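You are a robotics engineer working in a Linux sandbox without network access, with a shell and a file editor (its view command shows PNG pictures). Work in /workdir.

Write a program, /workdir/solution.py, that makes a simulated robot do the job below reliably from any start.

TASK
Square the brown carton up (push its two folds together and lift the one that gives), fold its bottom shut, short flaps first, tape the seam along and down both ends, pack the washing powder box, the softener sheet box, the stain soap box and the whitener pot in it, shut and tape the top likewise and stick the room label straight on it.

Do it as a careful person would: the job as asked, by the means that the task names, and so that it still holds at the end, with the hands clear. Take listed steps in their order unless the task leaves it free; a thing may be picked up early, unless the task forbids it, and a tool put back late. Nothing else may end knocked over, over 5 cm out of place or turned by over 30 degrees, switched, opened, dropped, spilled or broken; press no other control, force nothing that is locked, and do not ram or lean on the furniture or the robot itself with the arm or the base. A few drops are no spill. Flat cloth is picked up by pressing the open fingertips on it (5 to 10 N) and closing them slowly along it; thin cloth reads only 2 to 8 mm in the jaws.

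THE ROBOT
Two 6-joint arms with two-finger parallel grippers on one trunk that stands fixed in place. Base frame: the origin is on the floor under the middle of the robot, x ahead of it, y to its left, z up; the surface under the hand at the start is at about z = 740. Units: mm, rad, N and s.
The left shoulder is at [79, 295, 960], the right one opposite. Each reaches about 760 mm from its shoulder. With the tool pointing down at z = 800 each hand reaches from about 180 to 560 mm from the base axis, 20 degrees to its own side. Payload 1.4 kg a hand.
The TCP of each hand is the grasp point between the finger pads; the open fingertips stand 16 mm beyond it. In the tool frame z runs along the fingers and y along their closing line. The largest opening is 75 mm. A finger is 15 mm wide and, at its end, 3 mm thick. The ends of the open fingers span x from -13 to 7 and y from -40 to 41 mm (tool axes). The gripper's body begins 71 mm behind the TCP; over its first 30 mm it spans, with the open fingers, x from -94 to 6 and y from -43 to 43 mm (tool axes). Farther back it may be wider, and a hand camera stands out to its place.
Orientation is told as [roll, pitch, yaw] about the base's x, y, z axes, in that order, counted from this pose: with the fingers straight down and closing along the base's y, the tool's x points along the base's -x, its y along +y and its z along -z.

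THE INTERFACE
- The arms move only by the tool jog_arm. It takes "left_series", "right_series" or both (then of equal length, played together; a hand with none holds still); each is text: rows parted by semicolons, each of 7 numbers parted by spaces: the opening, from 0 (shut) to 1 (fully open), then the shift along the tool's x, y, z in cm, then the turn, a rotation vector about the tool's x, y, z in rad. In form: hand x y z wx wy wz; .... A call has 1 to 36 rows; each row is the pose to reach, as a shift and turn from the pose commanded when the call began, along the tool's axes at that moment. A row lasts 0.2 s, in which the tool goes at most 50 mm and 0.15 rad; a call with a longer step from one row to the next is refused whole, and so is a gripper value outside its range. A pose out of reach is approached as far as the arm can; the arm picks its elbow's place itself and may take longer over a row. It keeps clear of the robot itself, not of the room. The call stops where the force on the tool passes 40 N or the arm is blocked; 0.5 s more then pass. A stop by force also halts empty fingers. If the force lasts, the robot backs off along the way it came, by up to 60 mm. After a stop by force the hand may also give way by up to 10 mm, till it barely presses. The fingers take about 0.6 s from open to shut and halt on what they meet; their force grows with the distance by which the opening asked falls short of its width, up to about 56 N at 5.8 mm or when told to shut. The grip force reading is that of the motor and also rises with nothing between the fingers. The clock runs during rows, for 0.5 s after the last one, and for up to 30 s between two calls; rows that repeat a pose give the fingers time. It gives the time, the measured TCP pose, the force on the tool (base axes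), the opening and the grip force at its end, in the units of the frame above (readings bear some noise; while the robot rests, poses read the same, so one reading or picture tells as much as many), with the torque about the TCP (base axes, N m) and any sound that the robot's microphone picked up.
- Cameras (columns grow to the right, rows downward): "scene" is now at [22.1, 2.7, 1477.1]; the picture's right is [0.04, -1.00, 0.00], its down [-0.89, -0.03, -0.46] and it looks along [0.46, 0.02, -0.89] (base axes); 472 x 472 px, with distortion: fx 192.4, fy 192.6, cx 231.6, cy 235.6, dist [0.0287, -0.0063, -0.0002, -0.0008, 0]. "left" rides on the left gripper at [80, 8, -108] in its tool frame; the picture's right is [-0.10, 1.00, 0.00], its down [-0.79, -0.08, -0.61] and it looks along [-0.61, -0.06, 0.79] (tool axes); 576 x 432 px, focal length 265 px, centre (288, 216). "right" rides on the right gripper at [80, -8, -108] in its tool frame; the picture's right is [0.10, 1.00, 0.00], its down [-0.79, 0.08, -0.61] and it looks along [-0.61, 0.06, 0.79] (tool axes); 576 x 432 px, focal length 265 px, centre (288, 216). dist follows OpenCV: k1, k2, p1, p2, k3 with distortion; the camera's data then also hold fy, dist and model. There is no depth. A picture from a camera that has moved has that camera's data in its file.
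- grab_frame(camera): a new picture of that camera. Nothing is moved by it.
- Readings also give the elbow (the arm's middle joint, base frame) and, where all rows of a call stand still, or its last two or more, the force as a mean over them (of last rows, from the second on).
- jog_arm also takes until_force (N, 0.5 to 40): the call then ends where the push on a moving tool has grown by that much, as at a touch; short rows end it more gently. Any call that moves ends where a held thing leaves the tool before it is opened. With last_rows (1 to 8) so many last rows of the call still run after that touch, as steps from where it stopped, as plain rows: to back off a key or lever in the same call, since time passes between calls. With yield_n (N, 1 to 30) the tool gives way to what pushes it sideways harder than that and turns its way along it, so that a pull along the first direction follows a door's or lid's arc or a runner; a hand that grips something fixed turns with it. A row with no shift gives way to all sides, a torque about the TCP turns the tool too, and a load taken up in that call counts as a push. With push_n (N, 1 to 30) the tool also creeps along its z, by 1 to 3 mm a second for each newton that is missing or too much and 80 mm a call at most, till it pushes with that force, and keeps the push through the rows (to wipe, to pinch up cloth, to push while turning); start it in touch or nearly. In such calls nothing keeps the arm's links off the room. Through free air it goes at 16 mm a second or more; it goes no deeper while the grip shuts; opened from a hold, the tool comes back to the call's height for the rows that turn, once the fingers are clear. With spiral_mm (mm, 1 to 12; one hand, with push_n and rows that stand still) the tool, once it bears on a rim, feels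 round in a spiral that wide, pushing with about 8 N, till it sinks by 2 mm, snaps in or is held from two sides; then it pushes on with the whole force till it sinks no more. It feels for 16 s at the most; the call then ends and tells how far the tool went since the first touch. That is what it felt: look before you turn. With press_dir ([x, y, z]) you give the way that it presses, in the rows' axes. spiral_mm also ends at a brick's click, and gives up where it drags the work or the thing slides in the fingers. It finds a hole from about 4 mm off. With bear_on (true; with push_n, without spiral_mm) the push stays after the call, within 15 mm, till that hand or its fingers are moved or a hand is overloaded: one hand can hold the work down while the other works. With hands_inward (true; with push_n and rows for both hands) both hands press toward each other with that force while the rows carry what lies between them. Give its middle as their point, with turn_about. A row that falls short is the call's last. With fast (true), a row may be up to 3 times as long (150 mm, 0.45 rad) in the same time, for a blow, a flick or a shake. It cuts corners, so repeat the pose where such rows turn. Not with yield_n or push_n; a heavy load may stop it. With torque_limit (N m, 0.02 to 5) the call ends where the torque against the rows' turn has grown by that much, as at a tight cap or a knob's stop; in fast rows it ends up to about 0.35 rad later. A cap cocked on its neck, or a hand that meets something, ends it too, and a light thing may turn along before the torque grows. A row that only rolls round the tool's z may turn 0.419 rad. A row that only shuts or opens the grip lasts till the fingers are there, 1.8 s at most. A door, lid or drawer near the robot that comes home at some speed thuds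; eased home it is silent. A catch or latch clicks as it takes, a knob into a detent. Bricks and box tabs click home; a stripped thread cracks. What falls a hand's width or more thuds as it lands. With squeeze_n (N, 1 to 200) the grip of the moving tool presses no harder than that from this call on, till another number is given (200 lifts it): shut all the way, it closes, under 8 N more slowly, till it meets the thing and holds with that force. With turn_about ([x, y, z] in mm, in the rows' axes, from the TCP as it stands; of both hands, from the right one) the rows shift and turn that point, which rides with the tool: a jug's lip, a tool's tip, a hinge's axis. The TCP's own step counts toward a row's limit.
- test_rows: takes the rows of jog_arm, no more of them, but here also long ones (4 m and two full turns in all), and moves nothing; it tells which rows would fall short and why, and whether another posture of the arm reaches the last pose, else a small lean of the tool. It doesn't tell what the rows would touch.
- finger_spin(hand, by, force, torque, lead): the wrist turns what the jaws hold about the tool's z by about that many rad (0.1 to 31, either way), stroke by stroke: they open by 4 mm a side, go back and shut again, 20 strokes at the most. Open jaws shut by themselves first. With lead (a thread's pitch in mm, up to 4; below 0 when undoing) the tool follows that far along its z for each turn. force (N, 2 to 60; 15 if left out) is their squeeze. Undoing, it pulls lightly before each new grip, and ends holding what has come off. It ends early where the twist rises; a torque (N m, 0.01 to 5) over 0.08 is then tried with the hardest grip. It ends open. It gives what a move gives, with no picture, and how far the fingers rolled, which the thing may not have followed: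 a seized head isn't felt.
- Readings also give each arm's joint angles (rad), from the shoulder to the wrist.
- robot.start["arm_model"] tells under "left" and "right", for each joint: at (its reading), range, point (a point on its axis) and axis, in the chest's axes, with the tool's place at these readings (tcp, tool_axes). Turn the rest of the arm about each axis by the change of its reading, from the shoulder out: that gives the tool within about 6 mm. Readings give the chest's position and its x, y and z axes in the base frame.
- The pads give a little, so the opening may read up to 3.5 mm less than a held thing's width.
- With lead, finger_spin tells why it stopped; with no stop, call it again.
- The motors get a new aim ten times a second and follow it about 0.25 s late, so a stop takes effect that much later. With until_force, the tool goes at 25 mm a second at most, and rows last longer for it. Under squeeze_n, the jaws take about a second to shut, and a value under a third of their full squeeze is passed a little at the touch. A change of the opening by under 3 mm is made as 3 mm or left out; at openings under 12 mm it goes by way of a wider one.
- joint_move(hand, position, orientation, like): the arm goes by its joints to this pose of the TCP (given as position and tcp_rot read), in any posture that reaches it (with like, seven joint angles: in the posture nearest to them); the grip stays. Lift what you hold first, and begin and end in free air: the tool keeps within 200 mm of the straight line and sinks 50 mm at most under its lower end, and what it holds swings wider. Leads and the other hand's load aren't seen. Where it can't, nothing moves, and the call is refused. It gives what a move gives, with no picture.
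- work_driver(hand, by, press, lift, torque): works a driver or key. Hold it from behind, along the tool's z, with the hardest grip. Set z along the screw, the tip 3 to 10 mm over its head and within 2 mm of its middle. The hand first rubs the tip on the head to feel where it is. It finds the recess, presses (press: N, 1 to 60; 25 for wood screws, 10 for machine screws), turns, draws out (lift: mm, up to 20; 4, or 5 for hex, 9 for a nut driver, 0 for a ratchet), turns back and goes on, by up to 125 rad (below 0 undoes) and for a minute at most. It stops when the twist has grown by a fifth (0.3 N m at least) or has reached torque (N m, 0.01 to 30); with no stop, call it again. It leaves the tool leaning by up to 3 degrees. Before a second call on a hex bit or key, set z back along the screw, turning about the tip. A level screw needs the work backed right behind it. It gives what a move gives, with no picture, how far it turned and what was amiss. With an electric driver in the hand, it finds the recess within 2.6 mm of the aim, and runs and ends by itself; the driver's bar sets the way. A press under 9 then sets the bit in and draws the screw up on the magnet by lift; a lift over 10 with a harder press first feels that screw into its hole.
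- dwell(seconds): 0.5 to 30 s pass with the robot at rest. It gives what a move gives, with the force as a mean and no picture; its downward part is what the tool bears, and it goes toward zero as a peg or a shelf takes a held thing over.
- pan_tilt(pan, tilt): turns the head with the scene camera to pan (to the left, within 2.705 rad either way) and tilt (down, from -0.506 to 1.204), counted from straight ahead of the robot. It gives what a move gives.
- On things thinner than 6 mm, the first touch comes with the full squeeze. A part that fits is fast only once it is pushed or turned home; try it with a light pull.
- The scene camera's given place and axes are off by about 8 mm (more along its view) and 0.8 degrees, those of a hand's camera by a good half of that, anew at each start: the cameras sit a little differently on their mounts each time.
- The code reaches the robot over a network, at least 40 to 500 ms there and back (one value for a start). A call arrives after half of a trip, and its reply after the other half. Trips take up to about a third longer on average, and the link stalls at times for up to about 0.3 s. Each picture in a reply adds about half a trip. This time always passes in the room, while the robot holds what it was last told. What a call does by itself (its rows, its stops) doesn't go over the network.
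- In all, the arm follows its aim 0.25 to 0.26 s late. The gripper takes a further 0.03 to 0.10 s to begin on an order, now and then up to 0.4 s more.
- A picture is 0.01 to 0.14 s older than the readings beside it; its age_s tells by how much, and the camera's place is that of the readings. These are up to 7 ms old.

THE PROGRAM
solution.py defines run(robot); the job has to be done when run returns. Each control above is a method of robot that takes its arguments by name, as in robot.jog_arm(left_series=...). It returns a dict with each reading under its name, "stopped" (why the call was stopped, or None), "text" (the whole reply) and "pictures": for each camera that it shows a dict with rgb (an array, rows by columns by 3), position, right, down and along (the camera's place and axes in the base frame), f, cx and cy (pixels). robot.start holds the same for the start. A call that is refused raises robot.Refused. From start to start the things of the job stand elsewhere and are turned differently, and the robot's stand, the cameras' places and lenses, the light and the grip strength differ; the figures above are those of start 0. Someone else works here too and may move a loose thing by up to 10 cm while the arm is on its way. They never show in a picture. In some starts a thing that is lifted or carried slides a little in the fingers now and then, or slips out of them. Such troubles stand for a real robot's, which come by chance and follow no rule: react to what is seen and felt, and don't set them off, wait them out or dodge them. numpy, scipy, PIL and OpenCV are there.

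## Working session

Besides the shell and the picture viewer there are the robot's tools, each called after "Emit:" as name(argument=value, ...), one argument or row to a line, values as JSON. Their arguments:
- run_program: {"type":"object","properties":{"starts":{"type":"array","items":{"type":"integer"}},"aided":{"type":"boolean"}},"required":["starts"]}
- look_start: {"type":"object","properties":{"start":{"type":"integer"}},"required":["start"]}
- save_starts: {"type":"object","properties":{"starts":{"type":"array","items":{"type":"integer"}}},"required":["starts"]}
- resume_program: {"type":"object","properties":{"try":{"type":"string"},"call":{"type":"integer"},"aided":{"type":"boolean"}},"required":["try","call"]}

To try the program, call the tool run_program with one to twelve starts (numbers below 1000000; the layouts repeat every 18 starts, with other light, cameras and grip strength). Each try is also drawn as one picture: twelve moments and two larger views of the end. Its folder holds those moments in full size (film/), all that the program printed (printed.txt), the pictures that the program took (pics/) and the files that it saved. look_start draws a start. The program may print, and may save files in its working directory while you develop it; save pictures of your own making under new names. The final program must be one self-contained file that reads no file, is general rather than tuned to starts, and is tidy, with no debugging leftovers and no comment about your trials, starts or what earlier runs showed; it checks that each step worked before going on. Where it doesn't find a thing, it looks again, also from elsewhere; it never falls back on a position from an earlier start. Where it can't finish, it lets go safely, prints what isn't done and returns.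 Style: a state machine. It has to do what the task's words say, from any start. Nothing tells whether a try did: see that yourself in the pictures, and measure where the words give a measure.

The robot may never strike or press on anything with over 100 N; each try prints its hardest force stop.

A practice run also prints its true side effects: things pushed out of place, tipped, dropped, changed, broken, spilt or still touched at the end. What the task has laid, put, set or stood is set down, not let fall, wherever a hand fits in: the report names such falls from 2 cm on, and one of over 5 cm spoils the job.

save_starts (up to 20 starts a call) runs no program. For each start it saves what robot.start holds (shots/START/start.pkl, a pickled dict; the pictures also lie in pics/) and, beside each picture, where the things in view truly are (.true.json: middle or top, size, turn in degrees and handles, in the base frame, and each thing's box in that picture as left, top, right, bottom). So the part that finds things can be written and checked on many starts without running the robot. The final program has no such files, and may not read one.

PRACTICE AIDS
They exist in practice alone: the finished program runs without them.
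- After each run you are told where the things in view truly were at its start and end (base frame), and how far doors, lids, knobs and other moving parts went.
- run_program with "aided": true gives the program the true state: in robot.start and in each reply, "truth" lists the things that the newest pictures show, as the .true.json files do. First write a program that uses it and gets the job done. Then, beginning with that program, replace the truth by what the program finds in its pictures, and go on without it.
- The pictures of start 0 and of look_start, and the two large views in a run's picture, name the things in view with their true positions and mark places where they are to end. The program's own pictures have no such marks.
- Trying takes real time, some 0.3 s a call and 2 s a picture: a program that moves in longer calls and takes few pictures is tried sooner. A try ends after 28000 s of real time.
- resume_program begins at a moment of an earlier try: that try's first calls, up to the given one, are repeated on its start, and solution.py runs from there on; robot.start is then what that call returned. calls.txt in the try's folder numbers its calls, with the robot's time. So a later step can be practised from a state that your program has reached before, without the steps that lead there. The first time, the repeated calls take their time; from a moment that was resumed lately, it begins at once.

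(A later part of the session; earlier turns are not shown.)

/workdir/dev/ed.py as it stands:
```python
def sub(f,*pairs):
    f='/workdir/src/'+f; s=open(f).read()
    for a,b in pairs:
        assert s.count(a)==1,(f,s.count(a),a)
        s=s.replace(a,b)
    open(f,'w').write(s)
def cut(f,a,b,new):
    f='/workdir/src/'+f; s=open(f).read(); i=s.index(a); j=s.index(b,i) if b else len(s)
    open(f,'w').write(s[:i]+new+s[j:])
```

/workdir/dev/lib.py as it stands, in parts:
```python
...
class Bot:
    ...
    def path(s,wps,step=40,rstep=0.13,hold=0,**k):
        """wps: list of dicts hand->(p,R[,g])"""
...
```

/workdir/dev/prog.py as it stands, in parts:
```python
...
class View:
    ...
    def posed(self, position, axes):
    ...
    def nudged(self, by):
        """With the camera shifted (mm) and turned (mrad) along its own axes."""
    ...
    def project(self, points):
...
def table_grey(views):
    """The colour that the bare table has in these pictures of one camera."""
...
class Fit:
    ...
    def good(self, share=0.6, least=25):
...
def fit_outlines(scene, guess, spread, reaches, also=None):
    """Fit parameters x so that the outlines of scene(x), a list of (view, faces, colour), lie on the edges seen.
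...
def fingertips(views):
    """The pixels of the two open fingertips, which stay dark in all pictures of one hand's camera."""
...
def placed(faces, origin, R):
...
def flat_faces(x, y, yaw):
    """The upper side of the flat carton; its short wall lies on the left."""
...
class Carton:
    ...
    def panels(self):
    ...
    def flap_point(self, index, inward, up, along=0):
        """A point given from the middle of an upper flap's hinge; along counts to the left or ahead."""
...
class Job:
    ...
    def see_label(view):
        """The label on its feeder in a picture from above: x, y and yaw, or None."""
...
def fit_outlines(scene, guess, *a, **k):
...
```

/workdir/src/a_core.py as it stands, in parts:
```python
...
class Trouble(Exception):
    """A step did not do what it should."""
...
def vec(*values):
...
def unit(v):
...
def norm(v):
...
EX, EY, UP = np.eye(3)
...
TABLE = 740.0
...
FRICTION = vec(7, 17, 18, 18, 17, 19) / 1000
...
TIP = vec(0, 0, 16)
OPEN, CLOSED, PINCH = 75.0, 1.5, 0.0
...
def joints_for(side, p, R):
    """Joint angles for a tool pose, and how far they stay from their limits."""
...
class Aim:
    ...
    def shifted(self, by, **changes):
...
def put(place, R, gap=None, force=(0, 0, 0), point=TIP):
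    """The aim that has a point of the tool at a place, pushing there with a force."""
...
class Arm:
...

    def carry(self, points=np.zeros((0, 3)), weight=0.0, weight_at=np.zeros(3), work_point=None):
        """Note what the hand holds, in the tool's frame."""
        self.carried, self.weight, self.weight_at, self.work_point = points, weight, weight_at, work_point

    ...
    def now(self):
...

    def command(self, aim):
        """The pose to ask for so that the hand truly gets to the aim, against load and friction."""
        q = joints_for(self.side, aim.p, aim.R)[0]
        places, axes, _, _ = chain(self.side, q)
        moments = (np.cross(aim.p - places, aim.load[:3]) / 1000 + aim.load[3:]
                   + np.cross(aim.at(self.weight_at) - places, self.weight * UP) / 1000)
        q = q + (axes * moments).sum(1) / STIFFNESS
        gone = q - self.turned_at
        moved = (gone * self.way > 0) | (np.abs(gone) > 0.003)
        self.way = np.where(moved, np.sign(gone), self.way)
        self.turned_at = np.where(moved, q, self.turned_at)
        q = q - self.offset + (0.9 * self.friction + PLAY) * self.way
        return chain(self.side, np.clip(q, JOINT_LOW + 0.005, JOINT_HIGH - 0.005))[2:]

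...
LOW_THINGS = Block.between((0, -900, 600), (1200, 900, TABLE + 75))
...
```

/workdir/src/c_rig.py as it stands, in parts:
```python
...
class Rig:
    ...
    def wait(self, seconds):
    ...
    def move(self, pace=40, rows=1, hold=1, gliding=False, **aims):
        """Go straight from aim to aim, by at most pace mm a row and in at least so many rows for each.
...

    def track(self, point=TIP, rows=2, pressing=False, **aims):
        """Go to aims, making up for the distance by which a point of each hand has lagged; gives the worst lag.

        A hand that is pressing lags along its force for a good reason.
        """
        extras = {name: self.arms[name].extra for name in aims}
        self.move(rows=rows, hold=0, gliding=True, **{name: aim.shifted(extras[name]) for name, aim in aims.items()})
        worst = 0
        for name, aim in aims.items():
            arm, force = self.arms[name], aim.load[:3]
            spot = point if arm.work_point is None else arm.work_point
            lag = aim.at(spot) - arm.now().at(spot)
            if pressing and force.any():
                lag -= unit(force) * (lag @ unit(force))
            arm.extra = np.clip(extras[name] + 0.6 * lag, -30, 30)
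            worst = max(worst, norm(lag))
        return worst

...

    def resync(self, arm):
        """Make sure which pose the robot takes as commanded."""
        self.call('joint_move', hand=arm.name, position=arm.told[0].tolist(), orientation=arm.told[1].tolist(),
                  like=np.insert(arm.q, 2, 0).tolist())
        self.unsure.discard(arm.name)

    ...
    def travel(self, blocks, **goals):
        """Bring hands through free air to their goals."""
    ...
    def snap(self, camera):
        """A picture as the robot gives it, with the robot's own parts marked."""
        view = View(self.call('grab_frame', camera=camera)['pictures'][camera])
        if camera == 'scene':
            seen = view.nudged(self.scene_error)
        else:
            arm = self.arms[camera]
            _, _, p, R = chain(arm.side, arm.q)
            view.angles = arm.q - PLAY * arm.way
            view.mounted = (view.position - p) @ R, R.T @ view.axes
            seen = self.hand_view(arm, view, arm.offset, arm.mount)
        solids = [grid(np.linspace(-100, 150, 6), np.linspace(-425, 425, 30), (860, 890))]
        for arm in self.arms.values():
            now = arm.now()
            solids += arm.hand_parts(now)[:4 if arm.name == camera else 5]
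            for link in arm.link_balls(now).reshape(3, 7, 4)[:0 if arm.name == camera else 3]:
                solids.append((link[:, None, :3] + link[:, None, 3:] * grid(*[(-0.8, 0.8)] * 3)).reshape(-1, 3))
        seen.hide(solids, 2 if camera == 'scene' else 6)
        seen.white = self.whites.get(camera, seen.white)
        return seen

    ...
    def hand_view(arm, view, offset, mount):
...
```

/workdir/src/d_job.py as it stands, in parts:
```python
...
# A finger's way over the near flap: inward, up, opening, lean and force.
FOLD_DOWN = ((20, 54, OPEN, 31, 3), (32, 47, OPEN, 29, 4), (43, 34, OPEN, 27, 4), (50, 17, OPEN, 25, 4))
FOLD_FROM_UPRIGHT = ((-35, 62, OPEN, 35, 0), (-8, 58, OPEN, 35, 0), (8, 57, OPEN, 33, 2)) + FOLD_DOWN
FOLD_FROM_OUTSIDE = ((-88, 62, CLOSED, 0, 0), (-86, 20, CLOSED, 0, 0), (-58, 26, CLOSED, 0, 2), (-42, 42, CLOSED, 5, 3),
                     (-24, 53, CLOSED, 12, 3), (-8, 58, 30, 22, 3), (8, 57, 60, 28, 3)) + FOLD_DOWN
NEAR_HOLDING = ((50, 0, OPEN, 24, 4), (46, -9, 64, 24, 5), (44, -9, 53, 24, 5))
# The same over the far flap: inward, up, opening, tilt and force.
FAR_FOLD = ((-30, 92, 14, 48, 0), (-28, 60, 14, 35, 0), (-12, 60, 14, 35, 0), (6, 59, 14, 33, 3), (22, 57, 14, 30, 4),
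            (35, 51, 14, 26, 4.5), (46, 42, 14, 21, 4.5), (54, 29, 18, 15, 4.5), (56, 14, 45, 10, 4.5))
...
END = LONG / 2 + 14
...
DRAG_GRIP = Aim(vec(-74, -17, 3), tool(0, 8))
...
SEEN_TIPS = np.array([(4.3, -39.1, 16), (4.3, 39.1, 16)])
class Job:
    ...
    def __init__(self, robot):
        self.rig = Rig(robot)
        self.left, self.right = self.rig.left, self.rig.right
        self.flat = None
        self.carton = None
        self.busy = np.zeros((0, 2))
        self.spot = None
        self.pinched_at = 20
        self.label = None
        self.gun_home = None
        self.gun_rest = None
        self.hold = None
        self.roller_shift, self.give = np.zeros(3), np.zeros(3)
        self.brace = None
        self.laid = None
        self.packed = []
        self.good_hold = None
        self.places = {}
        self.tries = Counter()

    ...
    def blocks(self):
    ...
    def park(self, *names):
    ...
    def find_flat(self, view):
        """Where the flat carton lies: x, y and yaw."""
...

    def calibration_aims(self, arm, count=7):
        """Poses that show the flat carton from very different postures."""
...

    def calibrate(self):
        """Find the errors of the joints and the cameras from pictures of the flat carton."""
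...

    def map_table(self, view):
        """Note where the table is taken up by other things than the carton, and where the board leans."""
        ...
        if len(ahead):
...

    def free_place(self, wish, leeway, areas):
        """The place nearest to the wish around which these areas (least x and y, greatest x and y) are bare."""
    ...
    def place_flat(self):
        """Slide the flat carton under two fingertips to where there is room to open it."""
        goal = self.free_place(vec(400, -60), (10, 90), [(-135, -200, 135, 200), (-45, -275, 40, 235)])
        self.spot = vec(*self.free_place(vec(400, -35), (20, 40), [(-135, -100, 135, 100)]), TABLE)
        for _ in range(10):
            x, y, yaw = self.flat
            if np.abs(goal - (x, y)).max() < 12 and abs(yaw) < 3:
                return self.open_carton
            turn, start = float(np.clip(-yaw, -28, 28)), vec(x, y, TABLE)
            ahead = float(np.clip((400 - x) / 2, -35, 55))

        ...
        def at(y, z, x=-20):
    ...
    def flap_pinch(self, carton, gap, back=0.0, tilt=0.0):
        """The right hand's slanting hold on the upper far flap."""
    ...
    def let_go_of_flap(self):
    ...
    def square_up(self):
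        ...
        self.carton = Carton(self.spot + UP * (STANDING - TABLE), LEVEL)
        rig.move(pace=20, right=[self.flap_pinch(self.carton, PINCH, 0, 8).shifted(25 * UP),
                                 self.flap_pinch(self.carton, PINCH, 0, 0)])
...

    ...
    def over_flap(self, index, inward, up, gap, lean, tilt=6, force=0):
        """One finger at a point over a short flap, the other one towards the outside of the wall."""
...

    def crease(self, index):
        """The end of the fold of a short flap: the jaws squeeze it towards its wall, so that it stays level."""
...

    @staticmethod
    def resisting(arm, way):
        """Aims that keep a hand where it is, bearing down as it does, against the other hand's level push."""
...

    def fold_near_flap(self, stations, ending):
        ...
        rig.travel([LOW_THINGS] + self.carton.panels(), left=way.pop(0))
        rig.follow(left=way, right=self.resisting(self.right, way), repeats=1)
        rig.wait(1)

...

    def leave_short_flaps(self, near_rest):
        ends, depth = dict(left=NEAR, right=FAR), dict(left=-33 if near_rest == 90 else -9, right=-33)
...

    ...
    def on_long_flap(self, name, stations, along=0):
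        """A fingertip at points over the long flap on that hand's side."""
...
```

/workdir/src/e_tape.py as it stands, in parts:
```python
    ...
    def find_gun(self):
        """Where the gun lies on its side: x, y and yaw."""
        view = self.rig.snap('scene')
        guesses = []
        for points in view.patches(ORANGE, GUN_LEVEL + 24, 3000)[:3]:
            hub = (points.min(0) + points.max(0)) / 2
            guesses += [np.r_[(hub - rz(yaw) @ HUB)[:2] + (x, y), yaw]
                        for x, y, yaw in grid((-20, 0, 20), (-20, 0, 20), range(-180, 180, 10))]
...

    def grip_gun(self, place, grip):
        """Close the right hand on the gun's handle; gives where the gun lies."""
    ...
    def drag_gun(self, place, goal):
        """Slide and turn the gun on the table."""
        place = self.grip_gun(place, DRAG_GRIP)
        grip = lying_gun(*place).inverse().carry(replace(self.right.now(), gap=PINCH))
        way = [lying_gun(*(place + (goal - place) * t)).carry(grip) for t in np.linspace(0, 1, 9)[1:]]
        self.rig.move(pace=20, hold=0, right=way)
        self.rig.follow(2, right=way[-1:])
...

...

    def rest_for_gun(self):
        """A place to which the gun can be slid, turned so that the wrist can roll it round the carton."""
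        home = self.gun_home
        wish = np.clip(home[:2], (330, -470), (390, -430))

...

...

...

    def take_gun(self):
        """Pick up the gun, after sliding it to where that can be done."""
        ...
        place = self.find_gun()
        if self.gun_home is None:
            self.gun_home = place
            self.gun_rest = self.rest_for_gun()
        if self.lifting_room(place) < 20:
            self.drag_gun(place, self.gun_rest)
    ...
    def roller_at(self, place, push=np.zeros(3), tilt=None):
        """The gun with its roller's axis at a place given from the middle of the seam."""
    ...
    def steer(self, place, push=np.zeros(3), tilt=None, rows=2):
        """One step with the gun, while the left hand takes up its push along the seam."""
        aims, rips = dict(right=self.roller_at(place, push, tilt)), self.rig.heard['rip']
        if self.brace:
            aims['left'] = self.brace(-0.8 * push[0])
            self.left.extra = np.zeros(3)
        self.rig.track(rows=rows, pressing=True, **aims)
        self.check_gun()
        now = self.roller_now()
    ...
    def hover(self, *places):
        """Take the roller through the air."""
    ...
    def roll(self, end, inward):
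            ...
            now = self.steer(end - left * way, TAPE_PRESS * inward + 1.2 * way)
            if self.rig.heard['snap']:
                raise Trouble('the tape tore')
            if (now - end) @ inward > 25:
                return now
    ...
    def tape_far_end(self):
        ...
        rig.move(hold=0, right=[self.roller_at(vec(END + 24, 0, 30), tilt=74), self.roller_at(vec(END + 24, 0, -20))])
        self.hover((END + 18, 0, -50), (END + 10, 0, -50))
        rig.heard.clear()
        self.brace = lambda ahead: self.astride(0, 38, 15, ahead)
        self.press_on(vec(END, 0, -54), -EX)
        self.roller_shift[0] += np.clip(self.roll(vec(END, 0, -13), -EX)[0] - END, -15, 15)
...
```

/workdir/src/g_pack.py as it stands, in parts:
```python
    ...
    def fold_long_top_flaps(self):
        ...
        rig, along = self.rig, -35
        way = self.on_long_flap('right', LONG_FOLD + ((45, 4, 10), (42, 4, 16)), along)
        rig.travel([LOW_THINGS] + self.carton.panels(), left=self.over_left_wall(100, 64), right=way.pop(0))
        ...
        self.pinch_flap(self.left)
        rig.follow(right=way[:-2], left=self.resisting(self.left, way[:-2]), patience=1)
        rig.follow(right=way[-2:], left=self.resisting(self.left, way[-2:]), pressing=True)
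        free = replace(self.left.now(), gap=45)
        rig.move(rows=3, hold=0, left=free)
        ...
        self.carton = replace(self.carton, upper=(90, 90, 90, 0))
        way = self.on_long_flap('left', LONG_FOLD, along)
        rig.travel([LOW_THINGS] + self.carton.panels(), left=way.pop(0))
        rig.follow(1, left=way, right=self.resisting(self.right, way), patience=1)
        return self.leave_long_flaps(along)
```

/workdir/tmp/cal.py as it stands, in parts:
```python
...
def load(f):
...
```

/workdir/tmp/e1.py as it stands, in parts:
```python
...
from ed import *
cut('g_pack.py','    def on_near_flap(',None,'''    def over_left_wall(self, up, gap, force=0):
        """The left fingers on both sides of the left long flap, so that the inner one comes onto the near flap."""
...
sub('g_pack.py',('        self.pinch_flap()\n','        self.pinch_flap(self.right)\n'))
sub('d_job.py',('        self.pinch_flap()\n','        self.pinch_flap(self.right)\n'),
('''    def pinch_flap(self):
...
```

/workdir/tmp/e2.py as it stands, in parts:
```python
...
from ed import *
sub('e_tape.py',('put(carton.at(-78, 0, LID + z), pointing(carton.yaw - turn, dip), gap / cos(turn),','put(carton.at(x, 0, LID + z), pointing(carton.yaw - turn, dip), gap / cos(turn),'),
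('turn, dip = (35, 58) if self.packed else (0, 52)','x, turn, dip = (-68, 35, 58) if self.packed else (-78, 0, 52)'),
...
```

View /workdir/tmp/a.png

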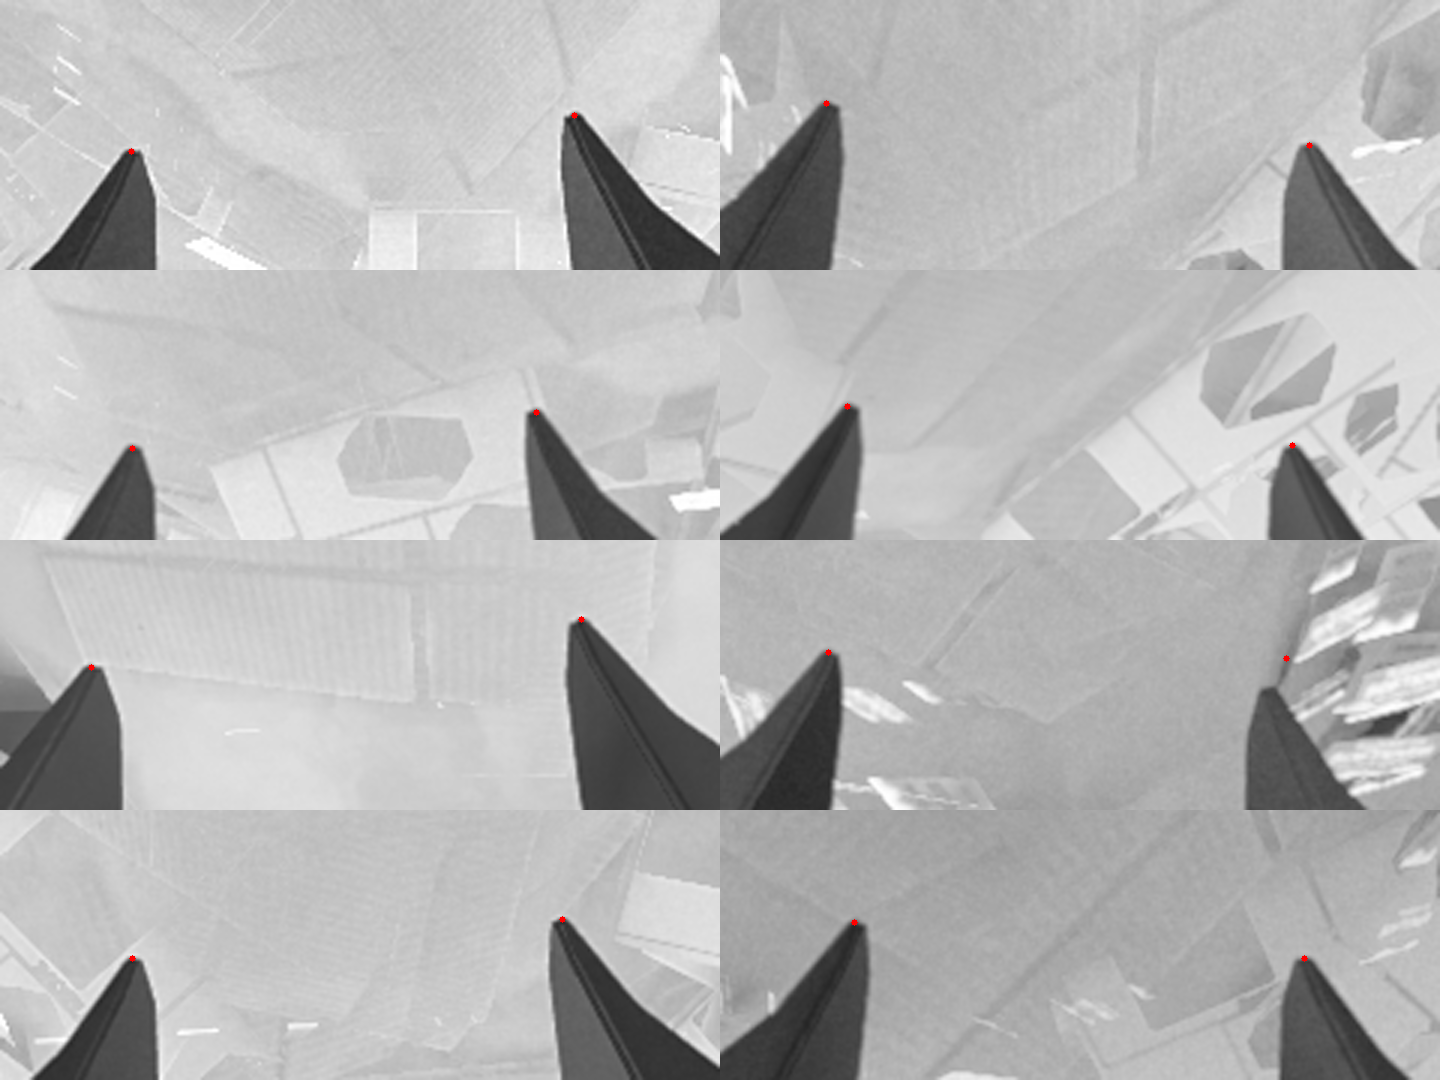

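```bash
cd /workdir && python - <<'E'
import sys; sys.path.insert(0,'dev')
from ed import *
sub('c_rig.py',("""        if camera == 'scene':
            seen = view.nudged""","""        if camera == 'scene':
            view.mounted = view.position, view.axes
            seen = view.nudged"""))
cut('c_rig.py',"    def track(self","    def resync(",'''    def track(self, rows=2, pressing=False, beside=(), **aims):
        """Go to aims, making up for the distance by which each hand has lagged; gives the worst lag.

        A hand that is pressing lags along its force for a good reason. Aims beside them are sent as they are.
        """
        extras = {name: self.arms[name].extra for name in aims}
        self.move(rows=rows, hold=0, gliding=True, **dict(beside),
                  **{name: aim.shifted(extras[name]) for name, aim in aims.items()})
        worst = 0
        for name, aim in aims.items():
            arm, force = self.arms[name], aim.load[:3]
            lag = aim.at(arm.work_point) - arm.now().at(arm.work_point)
            if pressing and force.any():
                lag -= unit(force) * (lag @ unit(force))
            arm.extra = np.clip(extras[name] + 0.6 * lag, -30, 30)
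            worst = max(worst, norm(lag))
        return worst

    def follow(self, repeats=0, rows=2, pressing=False, patience=0, holder=None, **aims):
        """Track aims one after another. Where the hands lag, the last one is repeated, and with patience any.

        A holder is the hand that keeps the work in place. It gives under the push, and the aims go along with it.
        """
        stations, beside, drift = list(zip(*aims.values())), {}, np.zeros(3)
        held = holder.staying() if holder else None
        for targets in stations:
            last = targets is stations[-1] and repeats
            for _ in range(1 + (repeats if last else patience)):
                if holder:
                    force = held.load[:3] - 0.6 * targets[0].load[:3] * (1, 1, 0)
                    beside = {holder.name: put(held.at(TIP), held.R, held.gap, force)}
                lag = self.track(rows, pressing, beside, **{name: aim.shifted(drift) for name, aim in zip(aims, targets)})
                if holder:
                    drift = (holder.now().at(TIP) - held.at(TIP)) * (1, 1, 0)
                if max(lag, 0.8 * norm(drift)) > 32:
                    raise Trouble('something is in the way of a hand')
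                if lag < (3 if last else 8):
                    break
        return drift

''')
sub('a_core.py',("work_point=None):","work_point=TIP):"),
("""    def command(self, aim):""","""    def staying(self):
        \"\"\"The aim that keeps the hand where it is, bearing down as it does but pushing no other way.\"\"\"
        return put(self.now().at(TIP), self.aim.R, self.aim.gap, self.aim.load[2] * UP)

    def command(self, aim):"""))
sub('e_tape.py',("""        aims, rips = dict(right=self.roller_at(place, push, tilt)), self.rig.heard['rip']
        if self.brace:
            aims['left'] = self.brace(-0.8 * push[0])
            self.left.extra = np.zeros(3)
        self.rig.track(rows=rows, pressing=True, **aims)
""","""        beside, rips = dict(left=self.brace(-0.8 * push[0])) if self.brace else {}, self.rig.heard['rip']
        self.rig.track(rows, True, beside, right=self.roller_at(place, push, tilt))
"""),
("""        place = self.grip_gun(place, DRAG_GRIP)
""","""        place = self.grip_gun(place, DRAG_GRIP)
        if self.gun_home is None:
            self.gun_home = place
"""),
("""    def rest_for_gun(self):""","""    def rest_for_gun(self, home):"""),
("""        home = self.gun_home
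        wish""","""        wish"""),
("""    def take_gun(self):""",'''    def slide_gun_aside(self):
        """Make room for opening the carton."""
        self.park('right')
        place = self.find_gun()
        if self.gun_home is None:
            self.gun_rest = self.rest_for_gun(place)
        self.drag_gun(place, self.gun_rest)
        return self.survey

    def take_gun(self):'''),
("""        if self.gun_home is None:
            self.gun_home = place
            self.gun_rest = self.rest_for_gun()
""",""),
("""            if self.rig.heard['snap']:
                raise Trouble('the tape tore')
""","""            if self.rig.heard.pop('snap', 0) and min(now[2], self.laid[2]) > -45:
                raise Trouble('the tape tore')
"""),
("""        self.hover((END + 18, 0, -50), (END + 10, 0, -50))
""","""        depth = 48 if self.packed else 54
        self.hover((END + 18, 0, 4 - depth), (END + 10, 0, 4 - depth))
"""),("vec(END, 0, -54), -EX","vec(END, 0, -depth), -EX"))
sub('d_job.py',("""        self.flat = None
""","""        self.flat = None
        self.sightings = []
"""),
("def calibration_aims(self, arm, count=7):","def calibration_aims(self, arm, count):"),
("""(8, 57, OPEN, 33, 2)) + FOLD_DOWN""","""(7, 53, OPEN, 33, 2)) + FOLD_DOWN"""),
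("((-35, 62, OPEN, 35, 0), (-8, 58, OPEN, 35, 0),","((-38, 60, OPEN, 35, 0), (-8, 55, OPEN, 35, 0),"),
("((20, 54, OPEN, 31, 3), (32, 47, OPEN, 29, 4), (43, 34, OPEN, 27, 4), (50, 17, OPEN, 25, 4))","((18, 50, OPEN, 31, 3), (30, 43, OPEN, 29, 4), (40, 31, OPEN, 27, 4.5), (47, 16, OPEN, 25, 4.5))"),
("(-24, 53, CLOSED, 12, 3), (-8, 58, 30, 22, 3), (8, 57, 60, 28, 3))","(-24, 50, CLOSED, 12, 3), (-8, 54, 30, 22, 3), (7, 53, 60, 28, 3))"),
("NEAR_HOLDING = ((50, 0,","NEAR_HOLDING = ((48, 0,"),
("""        goal = self.free_place(vec(400, -60), (10, 90), [(-135, -200, 135, 200), (-45, -275, 40, 235)])
        self.spot = vec(*self.free_place(vec(400, -35), (20, 40), [(-135, -100, 135, 100)]), TABLE)
""","""        goal = self.free_place(vec(400, -60), (10, 90), [(-135, -200, 135, 200), (-45, -295, 70, 235)])
        self.spot = vec(*self.free_place(vec(400, -35), (10, 40), [(-125, -100, 135, 100)]), TABLE)
"""),
("                return self.open_carton\n","                return self.open_carton if len(self.sightings) > 1 else self.calibrate\n"),
("""self.flap_pinch(self.carton, PINCH, 0, 8).shifted(25 * UP),""","""self.flap_pinch(self.carton, PINCH, 0, 8).shifted(vec(-6, 0, 14)),"""))
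cut('d_job.py',"FAR_FOLD = ","LONG_FOLD",'''FAR_FOLD = ((-36, 92, CLOSED, 48, 0), (-36, 58, CLOSED, 35, 0), (-14, 56, CLOSED, 35, 0), (4, 55, CLOSED, 33, 3),
            (19, 53, CLOSED, 30, 4.5), (32, 47, CLOSED, 26, 5), (42, 38, CLOSED, 21, 5), (49, 26, 18, 15, 5),
            (51, 13, 45, 10, 5))
''')
cut('d_job.py',"    def calibrate(self):","    def map_table",'''    def photograph_flat(self, count):
        """Pictures of the flat carton from all cameras."""
        rig, views = self.rig, {}
        for name, arm in rig.arms.items():
            views[name], lags = [], []
            for aim in self.calibration_aims(arm, count):
                rig.travel(self.blocks(), **{name: aim})
                views[name].append(rig.snap(name))
                lags.append((joints_for(arm.side, *arm.sent)[0] - arm.q) * arm.way)
            self.park(name)
            arm.friction = np.clip((np.median(lags, axis=0) * 2 + arm.friction) / 3, 0.6 * FRICTION, 1.4 * FRICTION)
            rig.whites[name] = table_grey(views[name])
            for view in views[name]:
                view.white = rig.whites[name]
        views['scene'] = rig.snap('scene')
        before, self.flat = self.flat, self.find_flat(views['scene'])
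        if (np.abs(self.flat - before) > (8, 8, 4)).any():
            raise Trouble('the carton was moved')
        return self.flat, views

    def calibrate(self):
        """Find the errors of joints and cameras from pictures of the flat carton, as found and as placed."""
        rig = self.rig
        sightings = self.sightings + [self.photograph_flat(7 if self.sightings else 5)]
        taken = {name: [view for _, views in sightings for view in views[name]] for name in rig.arms}
        tips = {name: fingertips(views) for name, views in taken.items()}

        def scene(x):
            items = []
            for (_, views), flat in zip(sightings, x[30:].reshape(-1, 3)):
                faces = flat_faces(*flat)
                items.append((views['scene'].posed(*views['scene'].mounted).nudged(x[24:30]), faces, CARD_FACE))
                for (name, arm), own in zip(rig.arms.items(), x[:24].reshape(2, 12)):
                    items += [(rig.hand_view(arm, view, own[:6] / 1000, own[6:]), faces, CARD_FACE)
                              for view in views[name]]
            return items

        def tip_misses(x):
            misses = [taken[name][0].posed(*taken[name][0].mounted).nudged(own[6:]).project(SEEN_TIPS) - tips[name]
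                      for name, own in zip(rig.arms, x[:24].reshape(2, 12))]
            return np.tile(np.ravel(misses), 8)

        spread = np.r_[([25] * 6 + [3, 3, 8, 5, 5, 5]) * 2, 4, 4, 7, 8, 8, 8, [20, 20, 5] * len(sightings)]
        guess = np.r_[np.zeros(30), np.ravel([flat for flat, _ in sightings])]
        fit = fit_outlines(scene, guess, spread, (45, 35, 25, 18, 12, 8, 5, 3, 3), tip_misses)
        if not fit.good(0.5):
            raise Trouble('the pictures of the carton do not agree')
        self.sightings, rig.scene_error = sightings, fit.x[24:30]
        for arm, own in zip(rig.arms.values(), fit.x[:24].reshape(2, 12)):
            arm.offset, arm.mount = own[:6] / 1000, own[6:]
            arm.aim = replace(arm.now(), gap=arm.aim.gap)
        return self.survey

    def survey(self):
        """See from above how things lie."""
        self.park()
        view = self.rig.snap('scene')
        self.flat = self.find_flat(view)
        self.map_table(view)
        self.label = self.see_label(view)
        if not self.sightings:
            return self.calibrate
        return self.slide_gun_aside if len(self.sightings) > 1 and self.gun_home is None else self.place_flat

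''')
sub('d_job.py',("""        view = self.rig.snap('scene')
        self.rig.whites['scene'] = view.white = table_grey([view])
        self.flat = self.find_flat(view)
        return self.calibrate
""","""        self.rig.whites['scene'] = table_grey([self.rig.snap('scene')])
        return self.survey
"""))
cut('d_job.py',"    @staticmethod\n    def resisting","    def leave_short_flaps",'''    def work_against(self, holder, way, **manner):
        """Lead one hand along a way on the carton while the other one holds it."""
        name = 'left' if holder is self.right else 'right'
        drift = self.rig.follow(holder=holder, **manner, **{name: way})
        self.carton = replace(self.carton, centre=self.carton.centre + drift)

    def fold_near_flap(self, stations, ending):
        """Fold the near flap while the right hand holds the carton."""
        rig = self.rig
        way = [self.over_flap(NEAR, inward, up, gap, lean, 6, force) for inward, up, gap, lean, force in stations]
        way += ending
        rig.travel([LOW_THINGS] + self.carton.panels(), left=way.pop(0))
        self.work_against(self.right, way, repeats=1)
        rig.move(rows=5, left=self.left.staying(), right=self.right.staying())

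    def fold_far_flap(self):
        """Fold and crease the far flap while the left hand holds the carton."""
        rig, carton = self.rig, self.carton
        if self.pinched_at is not None:
            ahead = carton.R[:, 0]
            drift = (self.right.now().at(10 * UP) - carton.flap_point(FAR, -2, 47)) @ ahead
            self.carton = replace(carton, centre=carton.centre + ahead * drift)
        way = [self.over_flap(FAR, inward, up, gap, 15, tilt, force) for inward, up, gap, tilt, force in FAR_FOLD]
        self.let_go_of_flap()
        rig.move(right=way[:2])
        self.work_against(self.left, way[2:] + self.crease(FAR), patience=1, repeats=1)
        rig.wait(3)

''')
sub('f_turn.py',("        rig.follow(left=way, right=self.resisting(self.right, way), repeats=1)\n","        self.work_against(self.right, way, repeats=1)\n"))
sub('g_pack.py',("""        rig.follow(right=way[:-2], left=self.resisting(self.left, way[:-2]), patience=1)
        rig.follow(right=way[-2:], left=self.resisting(self.left, way[-2:]), pressing=True)
""","""        self.work_against(self.left, way, patience=1)
        self.work_against(self.left, self.on_long_flap('right', ((45, 4, 10), (42, 4, 16)), along), pressing=True)
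"""),("LONG_FOLD + ((45, 4, 10), (42, 4, 16)), along)","LONG_FOLD, along)"),
("        rig.follow(1, left=way, right=self.resisting(self.right, way), patience=1)\n","        self.work_against(self.right, way, patience=1, repeats=1)\n"))
E
grep -n "point=\|resisting\|work_point" src/*.py | grep -v "^src/a_core" | cut -c1-160
```

```text
src/c_rig.py:122:            lag = aim.at(arm.work_point) - arm.now().at(arm.work_point)
src/c_rig.py:238:        return put(target, R, OPEN, point=arm.camera() + distance * vec(-sin(angle), 0, cos(angle)))
src/d_job.py:351:        return put(place + carton.R @ up * back, R, gap, point=vec(0, 0, 10))
```

```bash
cd /workdir && wc -l src/*.py && cat src/a_core.py
```

```text
   306 src/a_core.py
   417 src/b_see.py
   243 src/c_rig.py
   505 src/d_job.py
   290 src/e_tape.py
    81 src/f_turn.py
   175 src/g_pack.py
   105 src/h_label.py
    25 src/y_recover.py
     6 src/z_run.py
  2153 total
"""Square, fold, tape, pack, shut, tape and label a carton with two arms.

Lengths are in mm, forces in N, joint angles in rad and all other angles in degrees.
"""
import copy
import itertools
from collections import Counter
from dataclasses import dataclass, field, replace

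import cv2
import numpy as np
from scipy.ndimage import gaussian_filter1d, map_coordinates


class Trouble(Exception):
    """A step did not do what it should."""


# ---------------------------------------------------------------- geometry

def vec(*values):
    return np.array(values, float)


def unit(v):
    return np.asarray(v, float) / np.linalg.norm(v)


def norm(v):
    return float(np.linalg.norm(v))


def ramp(value, start, end):
    """0 up to start, 1 from end on, linear between."""
    return min(1.0, max(0.0, (value - start) / (end - start)))


def wrap(degrees, period=360):
    return (degrees + period / 2) % period - period / 2


def cos(degrees):
    return np.cos(np.radians(degrees))


def sin(degrees):
    return np.sin(np.radians(degrees))


def heading(v):
    return float(np.degrees(np.arctan2(v[1], v[0])))


def rx(a):
    c, s = cos(a), sin(a)
    return np.array([[1, 0, 0], [0, c, -s], [0, s, c]])


def ry(a):
    c, s = cos(a), sin(a)
    return np.array([[c, 0, s], [0, 1, 0], [-s, 0, c]])


def rz(a):
    c, s = cos(a), sin(a)
    return np.array([[c, -s, 0], [s, c, 0], [0, 0, 1]])


def from_rotvec(w):
    return cv2.Rodrigues(np.asarray(w, float))[0]


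def to_rotvec(R):
    return cv2.Rodrigues(np.ascontiguousarray(R))[0].ravel()


def frame(z, x):
    """Axes with the given z and an x as near to the given one as can be."""
    z = unit(z)
    x = unit(x - z * (x @ z))
    return np.column_stack([x, np.cross(z, x), z])


def grid(*axes):
    return np.array(list(itertools.product(*axes)), float)


EX, EY, UP = np.eye(3)
LEVEL = np.eye(3)
DOWN = np.diag([-1.0, 1.0, -1.0])
TABLE = 740.0


def tool(roll=0, pitch=0, yaw=0):
    return rz(yaw) @ ry(pitch) @ rx(roll) @ DOWN


def pointing(azimuth, dip, roll=0):
    """Tool axes with the fingers towards azimuth and dip below level; roll 0 has the camera below."""
    return rz(azimuth) @ ry(dip - 90) @ DOWN @ rz(roll)


# ---------------------------------------------------------------- arms

JOINT_LOW = vec(-2.58, -1.535, 0.035, -1.535, 0.035, -2.059)
JOINT_HIGH = vec(3.019, 2.059, 3.054, 1.535, 3.106, 2.059)
STIFFNESS = vec(80, 80, 80, 11, 11, 11)
FRICTION = vec(7, 17, 18, 18, 17, 19) / 1000
PLAY = vec(3, 1, 0, 0, 2, 2.7) / 1000
UPPER_ARM, FOREARM, FOREARM_RISE, WRIST_DROP = 264, 245, 60, 74
WRIST_TO_TCP = vec(44, 0, 166.3)
TIP = vec(0, 0, 16)
OPEN, CLOSED, PINCH = 75.0, 1.5, 0.0


def finger(gap, side=1):
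    """The end of one finger's pad in the tool frame."""
    return vec(0, side * gap / 2, 16)


def chain(side, q):
    """The joints' places and axes, the TCP and the tool's axes at joint angles q."""
    a = np.degrees(q)
    swing = rz(-side * a[0])
    base = vec(60, 300 * side, 960)
    shoulder = base + 20 * swing[:, 0]
    elbow = shoulder + swing @ ry(a[1]) @ vec(0, 0, UPPER_ARM)
    fore = elbow + swing @ ry(a[1] + a[2] - 90) @ vec(FOREARM, 0, FOREARM_RISE)
    link = swing @ ry(a[1] + a[2] + a[3] - 180)
    wrist = fore - WRIST_DROP * link[:, 2]
    hand = link @ rx(side * (a[4] - 90))
    R = hand @ rz(side * a[5]) @ DOWN
    places = np.array([base, shoulder, elbow, fore, wrist, wrist])
    axes = np.array([-side * UP, swing[:, 1], swing[:, 1], swing[:, 1], side * link[:, 0], side * hand[:, 2]])
    return places, axes, wrist + R @ WRIST_TO_TCP, R


def joints_for(side, p, R):
    """Joint angles for a tool pose, and how far they stay from their limits."""
    wrist = p - R @ WRIST_TO_TCP - vec(60, 300 * side, 960)
    swing = heading(wrist)
    local = rz(-swing) @ R
    tilt = np.arcsin(np.clip(local[1, 2], -1, 1))
    pitch = np.arctan2(-local[0, 2], -local[2, 2])
    rest = (ry(np.degrees(pitch)) @ rx(np.degrees(tilt))).T @ local @ DOWN
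    out = np.hypot(wrist[0], wrist[1]) - 20 + WRIST_DROP * np.sin(pitch)
    up = wrist[2] + WRIST_DROP * np.cos(pitch)
    span, lower = np.hypot(out, up), np.hypot(FOREARM, FOREARM_RISE)
    bend = np.arccos(np.clip((span ** 2 - UPPER_ARM ** 2 - lower ** 2) / (2 * UPPER_ARM * lower), -1, 1))
    shoulder = np.arctan2(out, up) - np.arctan2(lower * np.sin(bend), UPPER_ARM + lower * np.cos(bend))
    elbow = bend - np.arctan2(FOREARM, FOREARM_RISE)
    q = vec(-side * np.radians(swing), shoulder, elbow + np.pi / 2, pitch - shoulder - elbow + np.pi / 2,
            side * tilt + np.pi / 2, side * np.arctan2(rest[1, 0], rest[0, 0]))
    return q, min((q - JOINT_LOW).min(), (JOINT_HIGH - q).min(), (UPPER_ARM + lower - span) / 60)


@dataclass
class Aim:
    """A pose of the TCP, an opening (None keeps it) and the force and torque that the hand exerts."""
    p: np.ndarray
    R: np.ndarray
    gap: float = None
    load: np.ndarray = field(default_factory=lambda: np.zeros(6))

    def at(self, point):
        return self.p + self.R @ point

    def shifted(self, by, **changes):
        return replace(self, p=self.p + by, **changes)

    def slack(self, **changes):
        return replace(self, load=np.zeros(6), **changes)

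    def carry(self, local):
        """A pose that is given in this one's frame."""
        return Aim(self.at(local.p), self.R @ local.R, local.gap)

    def inverse(self):
        return Aim(-self.p @ self.R, self.R.T)

    def towards(self, other, t, gliding=False):
        R = self.R @ from_rotvec(to_rotvec(self.R.T @ other.R) * t)
        gap = self.gap + (other.gap - self.gap) * t if gliding else other.gap
        return Aim(self.p + (other.p - self.p) * t, R, gap, self.load + (other.load - self.load) * t)


def put(place, R, gap=None, force=(0, 0, 0), point=TIP):
    """The aim that has a point of the tool at a place, pushing there with a force."""
    lever = R @ point
    return Aim(place - lever, R, gap, np.r_[force, np.cross(lever / 1000, force)])


class Arm:
    """One arm: its calibration, and the commands that make its soft joints go where they should."""

    def __init__(self, name, side, reading):
        self.name, self.side = name, side
        self.offset, self.mount = np.zeros(6), np.zeros(6)
        self.friction = FRICTION.copy()
        self.way = np.zeros(6)
        self.extra = np.zeros(3)
        self.carry()
        self.read(reading)
        self.start_afresh(self.width)

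    def carry(self, points=np.zeros((0, 3)), weight=0.0, weight_at=np.zeros(3), work_point=TIP):
        """Note what the hand holds, in the tool's frame."""
        self.carried, self.weight, self.weight_at, self.work_point = points, weight, weight_at, work_point

    def read(self, reading):
        self.q = np.delete(reading[self.name + '_joint angles'], 2)
        self.told = vec(*reading[self.name + '_position']), vec(*reading[self.name + '_tcp_rot'])
        self.width = reading[self.name + '_grip_width']
        self.force = vec(*reading[self.name + '_wrist_force'])

    def start_afresh(self, gap):
        """Take the pose that is read as the one that is commanded."""
        self.sent = self.told[0], tool(*np.degrees(self.told[1]))
        self.aim = replace(self.now(), gap=gap)
        self.turned_at = self.q + self.offset

    def now(self):
        _, _, p, R = chain(self.side, self.q + self.offset - PLAY * self.way)
        return Aim(p, R, self.width)

    def staying(self):
        """The aim that keeps the hand where it is, bearing down as it does but pushing no other way."""
        return put(self.now().at(TIP), self.aim.R, self.aim.gap, self.aim.load[2] * UP)

    def command(self, aim):
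        """The pose to ask for so that the hand truly gets to the aim, against load and friction."""
        q = joints_for(self.side, aim.p, aim.R)[0]
        places, axes, _, _ = chain(self.side, q)
        moments = (np.cross(aim.p - places, aim.load[:3]) / 1000 + aim.load[3:]
                   + np.cross(aim.at(self.weight_at) - places, self.weight * UP) / 1000)
        q = q + (axes * moments).sum(1) / STIFFNESS
        gone = q - self.turned_at
        moved = (gone * self.way > 0) | (np.abs(gone) > 0.003)
        self.way = np.where(moved, np.sign(gone), self.way)
        self.turned_at = np.where(moved, q, self.turned_at)
        q = q - self.offset + (0.9 * self.friction + PLAY) * self.way
        return chain(self.side, np.clip(q, JOINT_LOW + 0.005, JOINT_HIGH - 0.005))[2:]

    def camera(self):
        return vec(80, 8 * self.side, -108)

    def hand_parts(self, aim):
        """Convex sets of points that enclose the fingers, the body, the wrist and the camera."""
        half = (self.width if aim.gap is None else aim.gap) / 2
        parts = [FINGER * (1, s, 1) + (0, s * half, 0) for s in (1, -1)]
        parts += [BODY, WRIST, CAMERA_BOX + self.camera()]
        if len(self.carried):
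            parts.append(self.carried)
        return [aim.p + part @ aim.R.T for part in parts]

    def link_balls(self, aim):
        q = joints_for(self.side, aim.p, aim.R)[0]
        places = chain(self.side, q)[0]
        return np.vstack([np.column_stack([np.linspace(places[i], places[i + 1], 7), np.full(7, radius)])
                          for i, radius in ((1, 42), (2, 36), (3, 36))])

    def balls(self, aim):
        """The arm as balls: x, y, z and radius. The part at the shoulder is left out."""
        hand = np.vstack(self.hand_parts(aim))
        return np.vstack([self.link_balls(aim)[3:], np.column_stack([hand, np.zeros(len(hand))])])

    def room(self, aim, blocks):
        """How freely the arm holds an aim: the least of its clearances and joint margins, in mm."""
        balls = self.balls(aim)
        gaps = [(block.distance(balls[:, :3]) - balls[:, 3]).min() for block in blocks]
        return min([150 * joints_for(self.side, aim.p, aim.R)[1]] + gaps)


FINGER = np.array([(x, y, z) for z in (16, 5, -12, -30, -55, -71) for k in [min(1, (16 - z) / 71)]
                   for x in (7, -3 - 27 * k, -13 - 52 * k) for y in (0, 3 + 22 * k)])
BODY = grid((-94, -44, 6), (-43, 0, 43), (-101, -86, -71))
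WRIST = np.array([(-44 + 33 * cos(a), 33 * sin(a), z) for a in range(0, 360, 45) for z in (-120, -145, -170, -195)])
CAMERA_BOX = np.vstack([grid((-15, 15), (-15, 15), (-28, 0)) @ ry(-38).T, [(-25, 0, -10), (-50, 0, -17)]])


@dataclass
class Block:
    """A box that the arms keep away from."""
    centre: np.ndarray
    R: np.ndarray
    half: np.ndarray

    @staticmethod
    def between(low, high):
        low, high = vec(*low), vec(*high)
        return Block((low + high) / 2, LEVEL, (high - low) / 2)

    def distance(self, points):
        d = np.abs((points - self.centre) @ self.R) - self.half
        return np.linalg.norm(np.maximum(d, 0), axis=1) + np.minimum(d.max(1), 0)


PLATFORM = Block.between((-300, -430, 600), (152, 430, 892))
MAST = Block.between((-85, -35, 890), (5, 35, 1600))
TABLE_TOP = Block.between((0, -900, 600), (1200, 900, TABLE))
LOW_THINGS = Block.between((0, -900, 600), (1200, 900, TABLE + 75))


def ball_gap(a, b):
    return (np.linalg.norm(a[:, None, :3] - b[None, :, :3], axis=2) - a[:, None, 3] - b[None, :, 3]).min()
```

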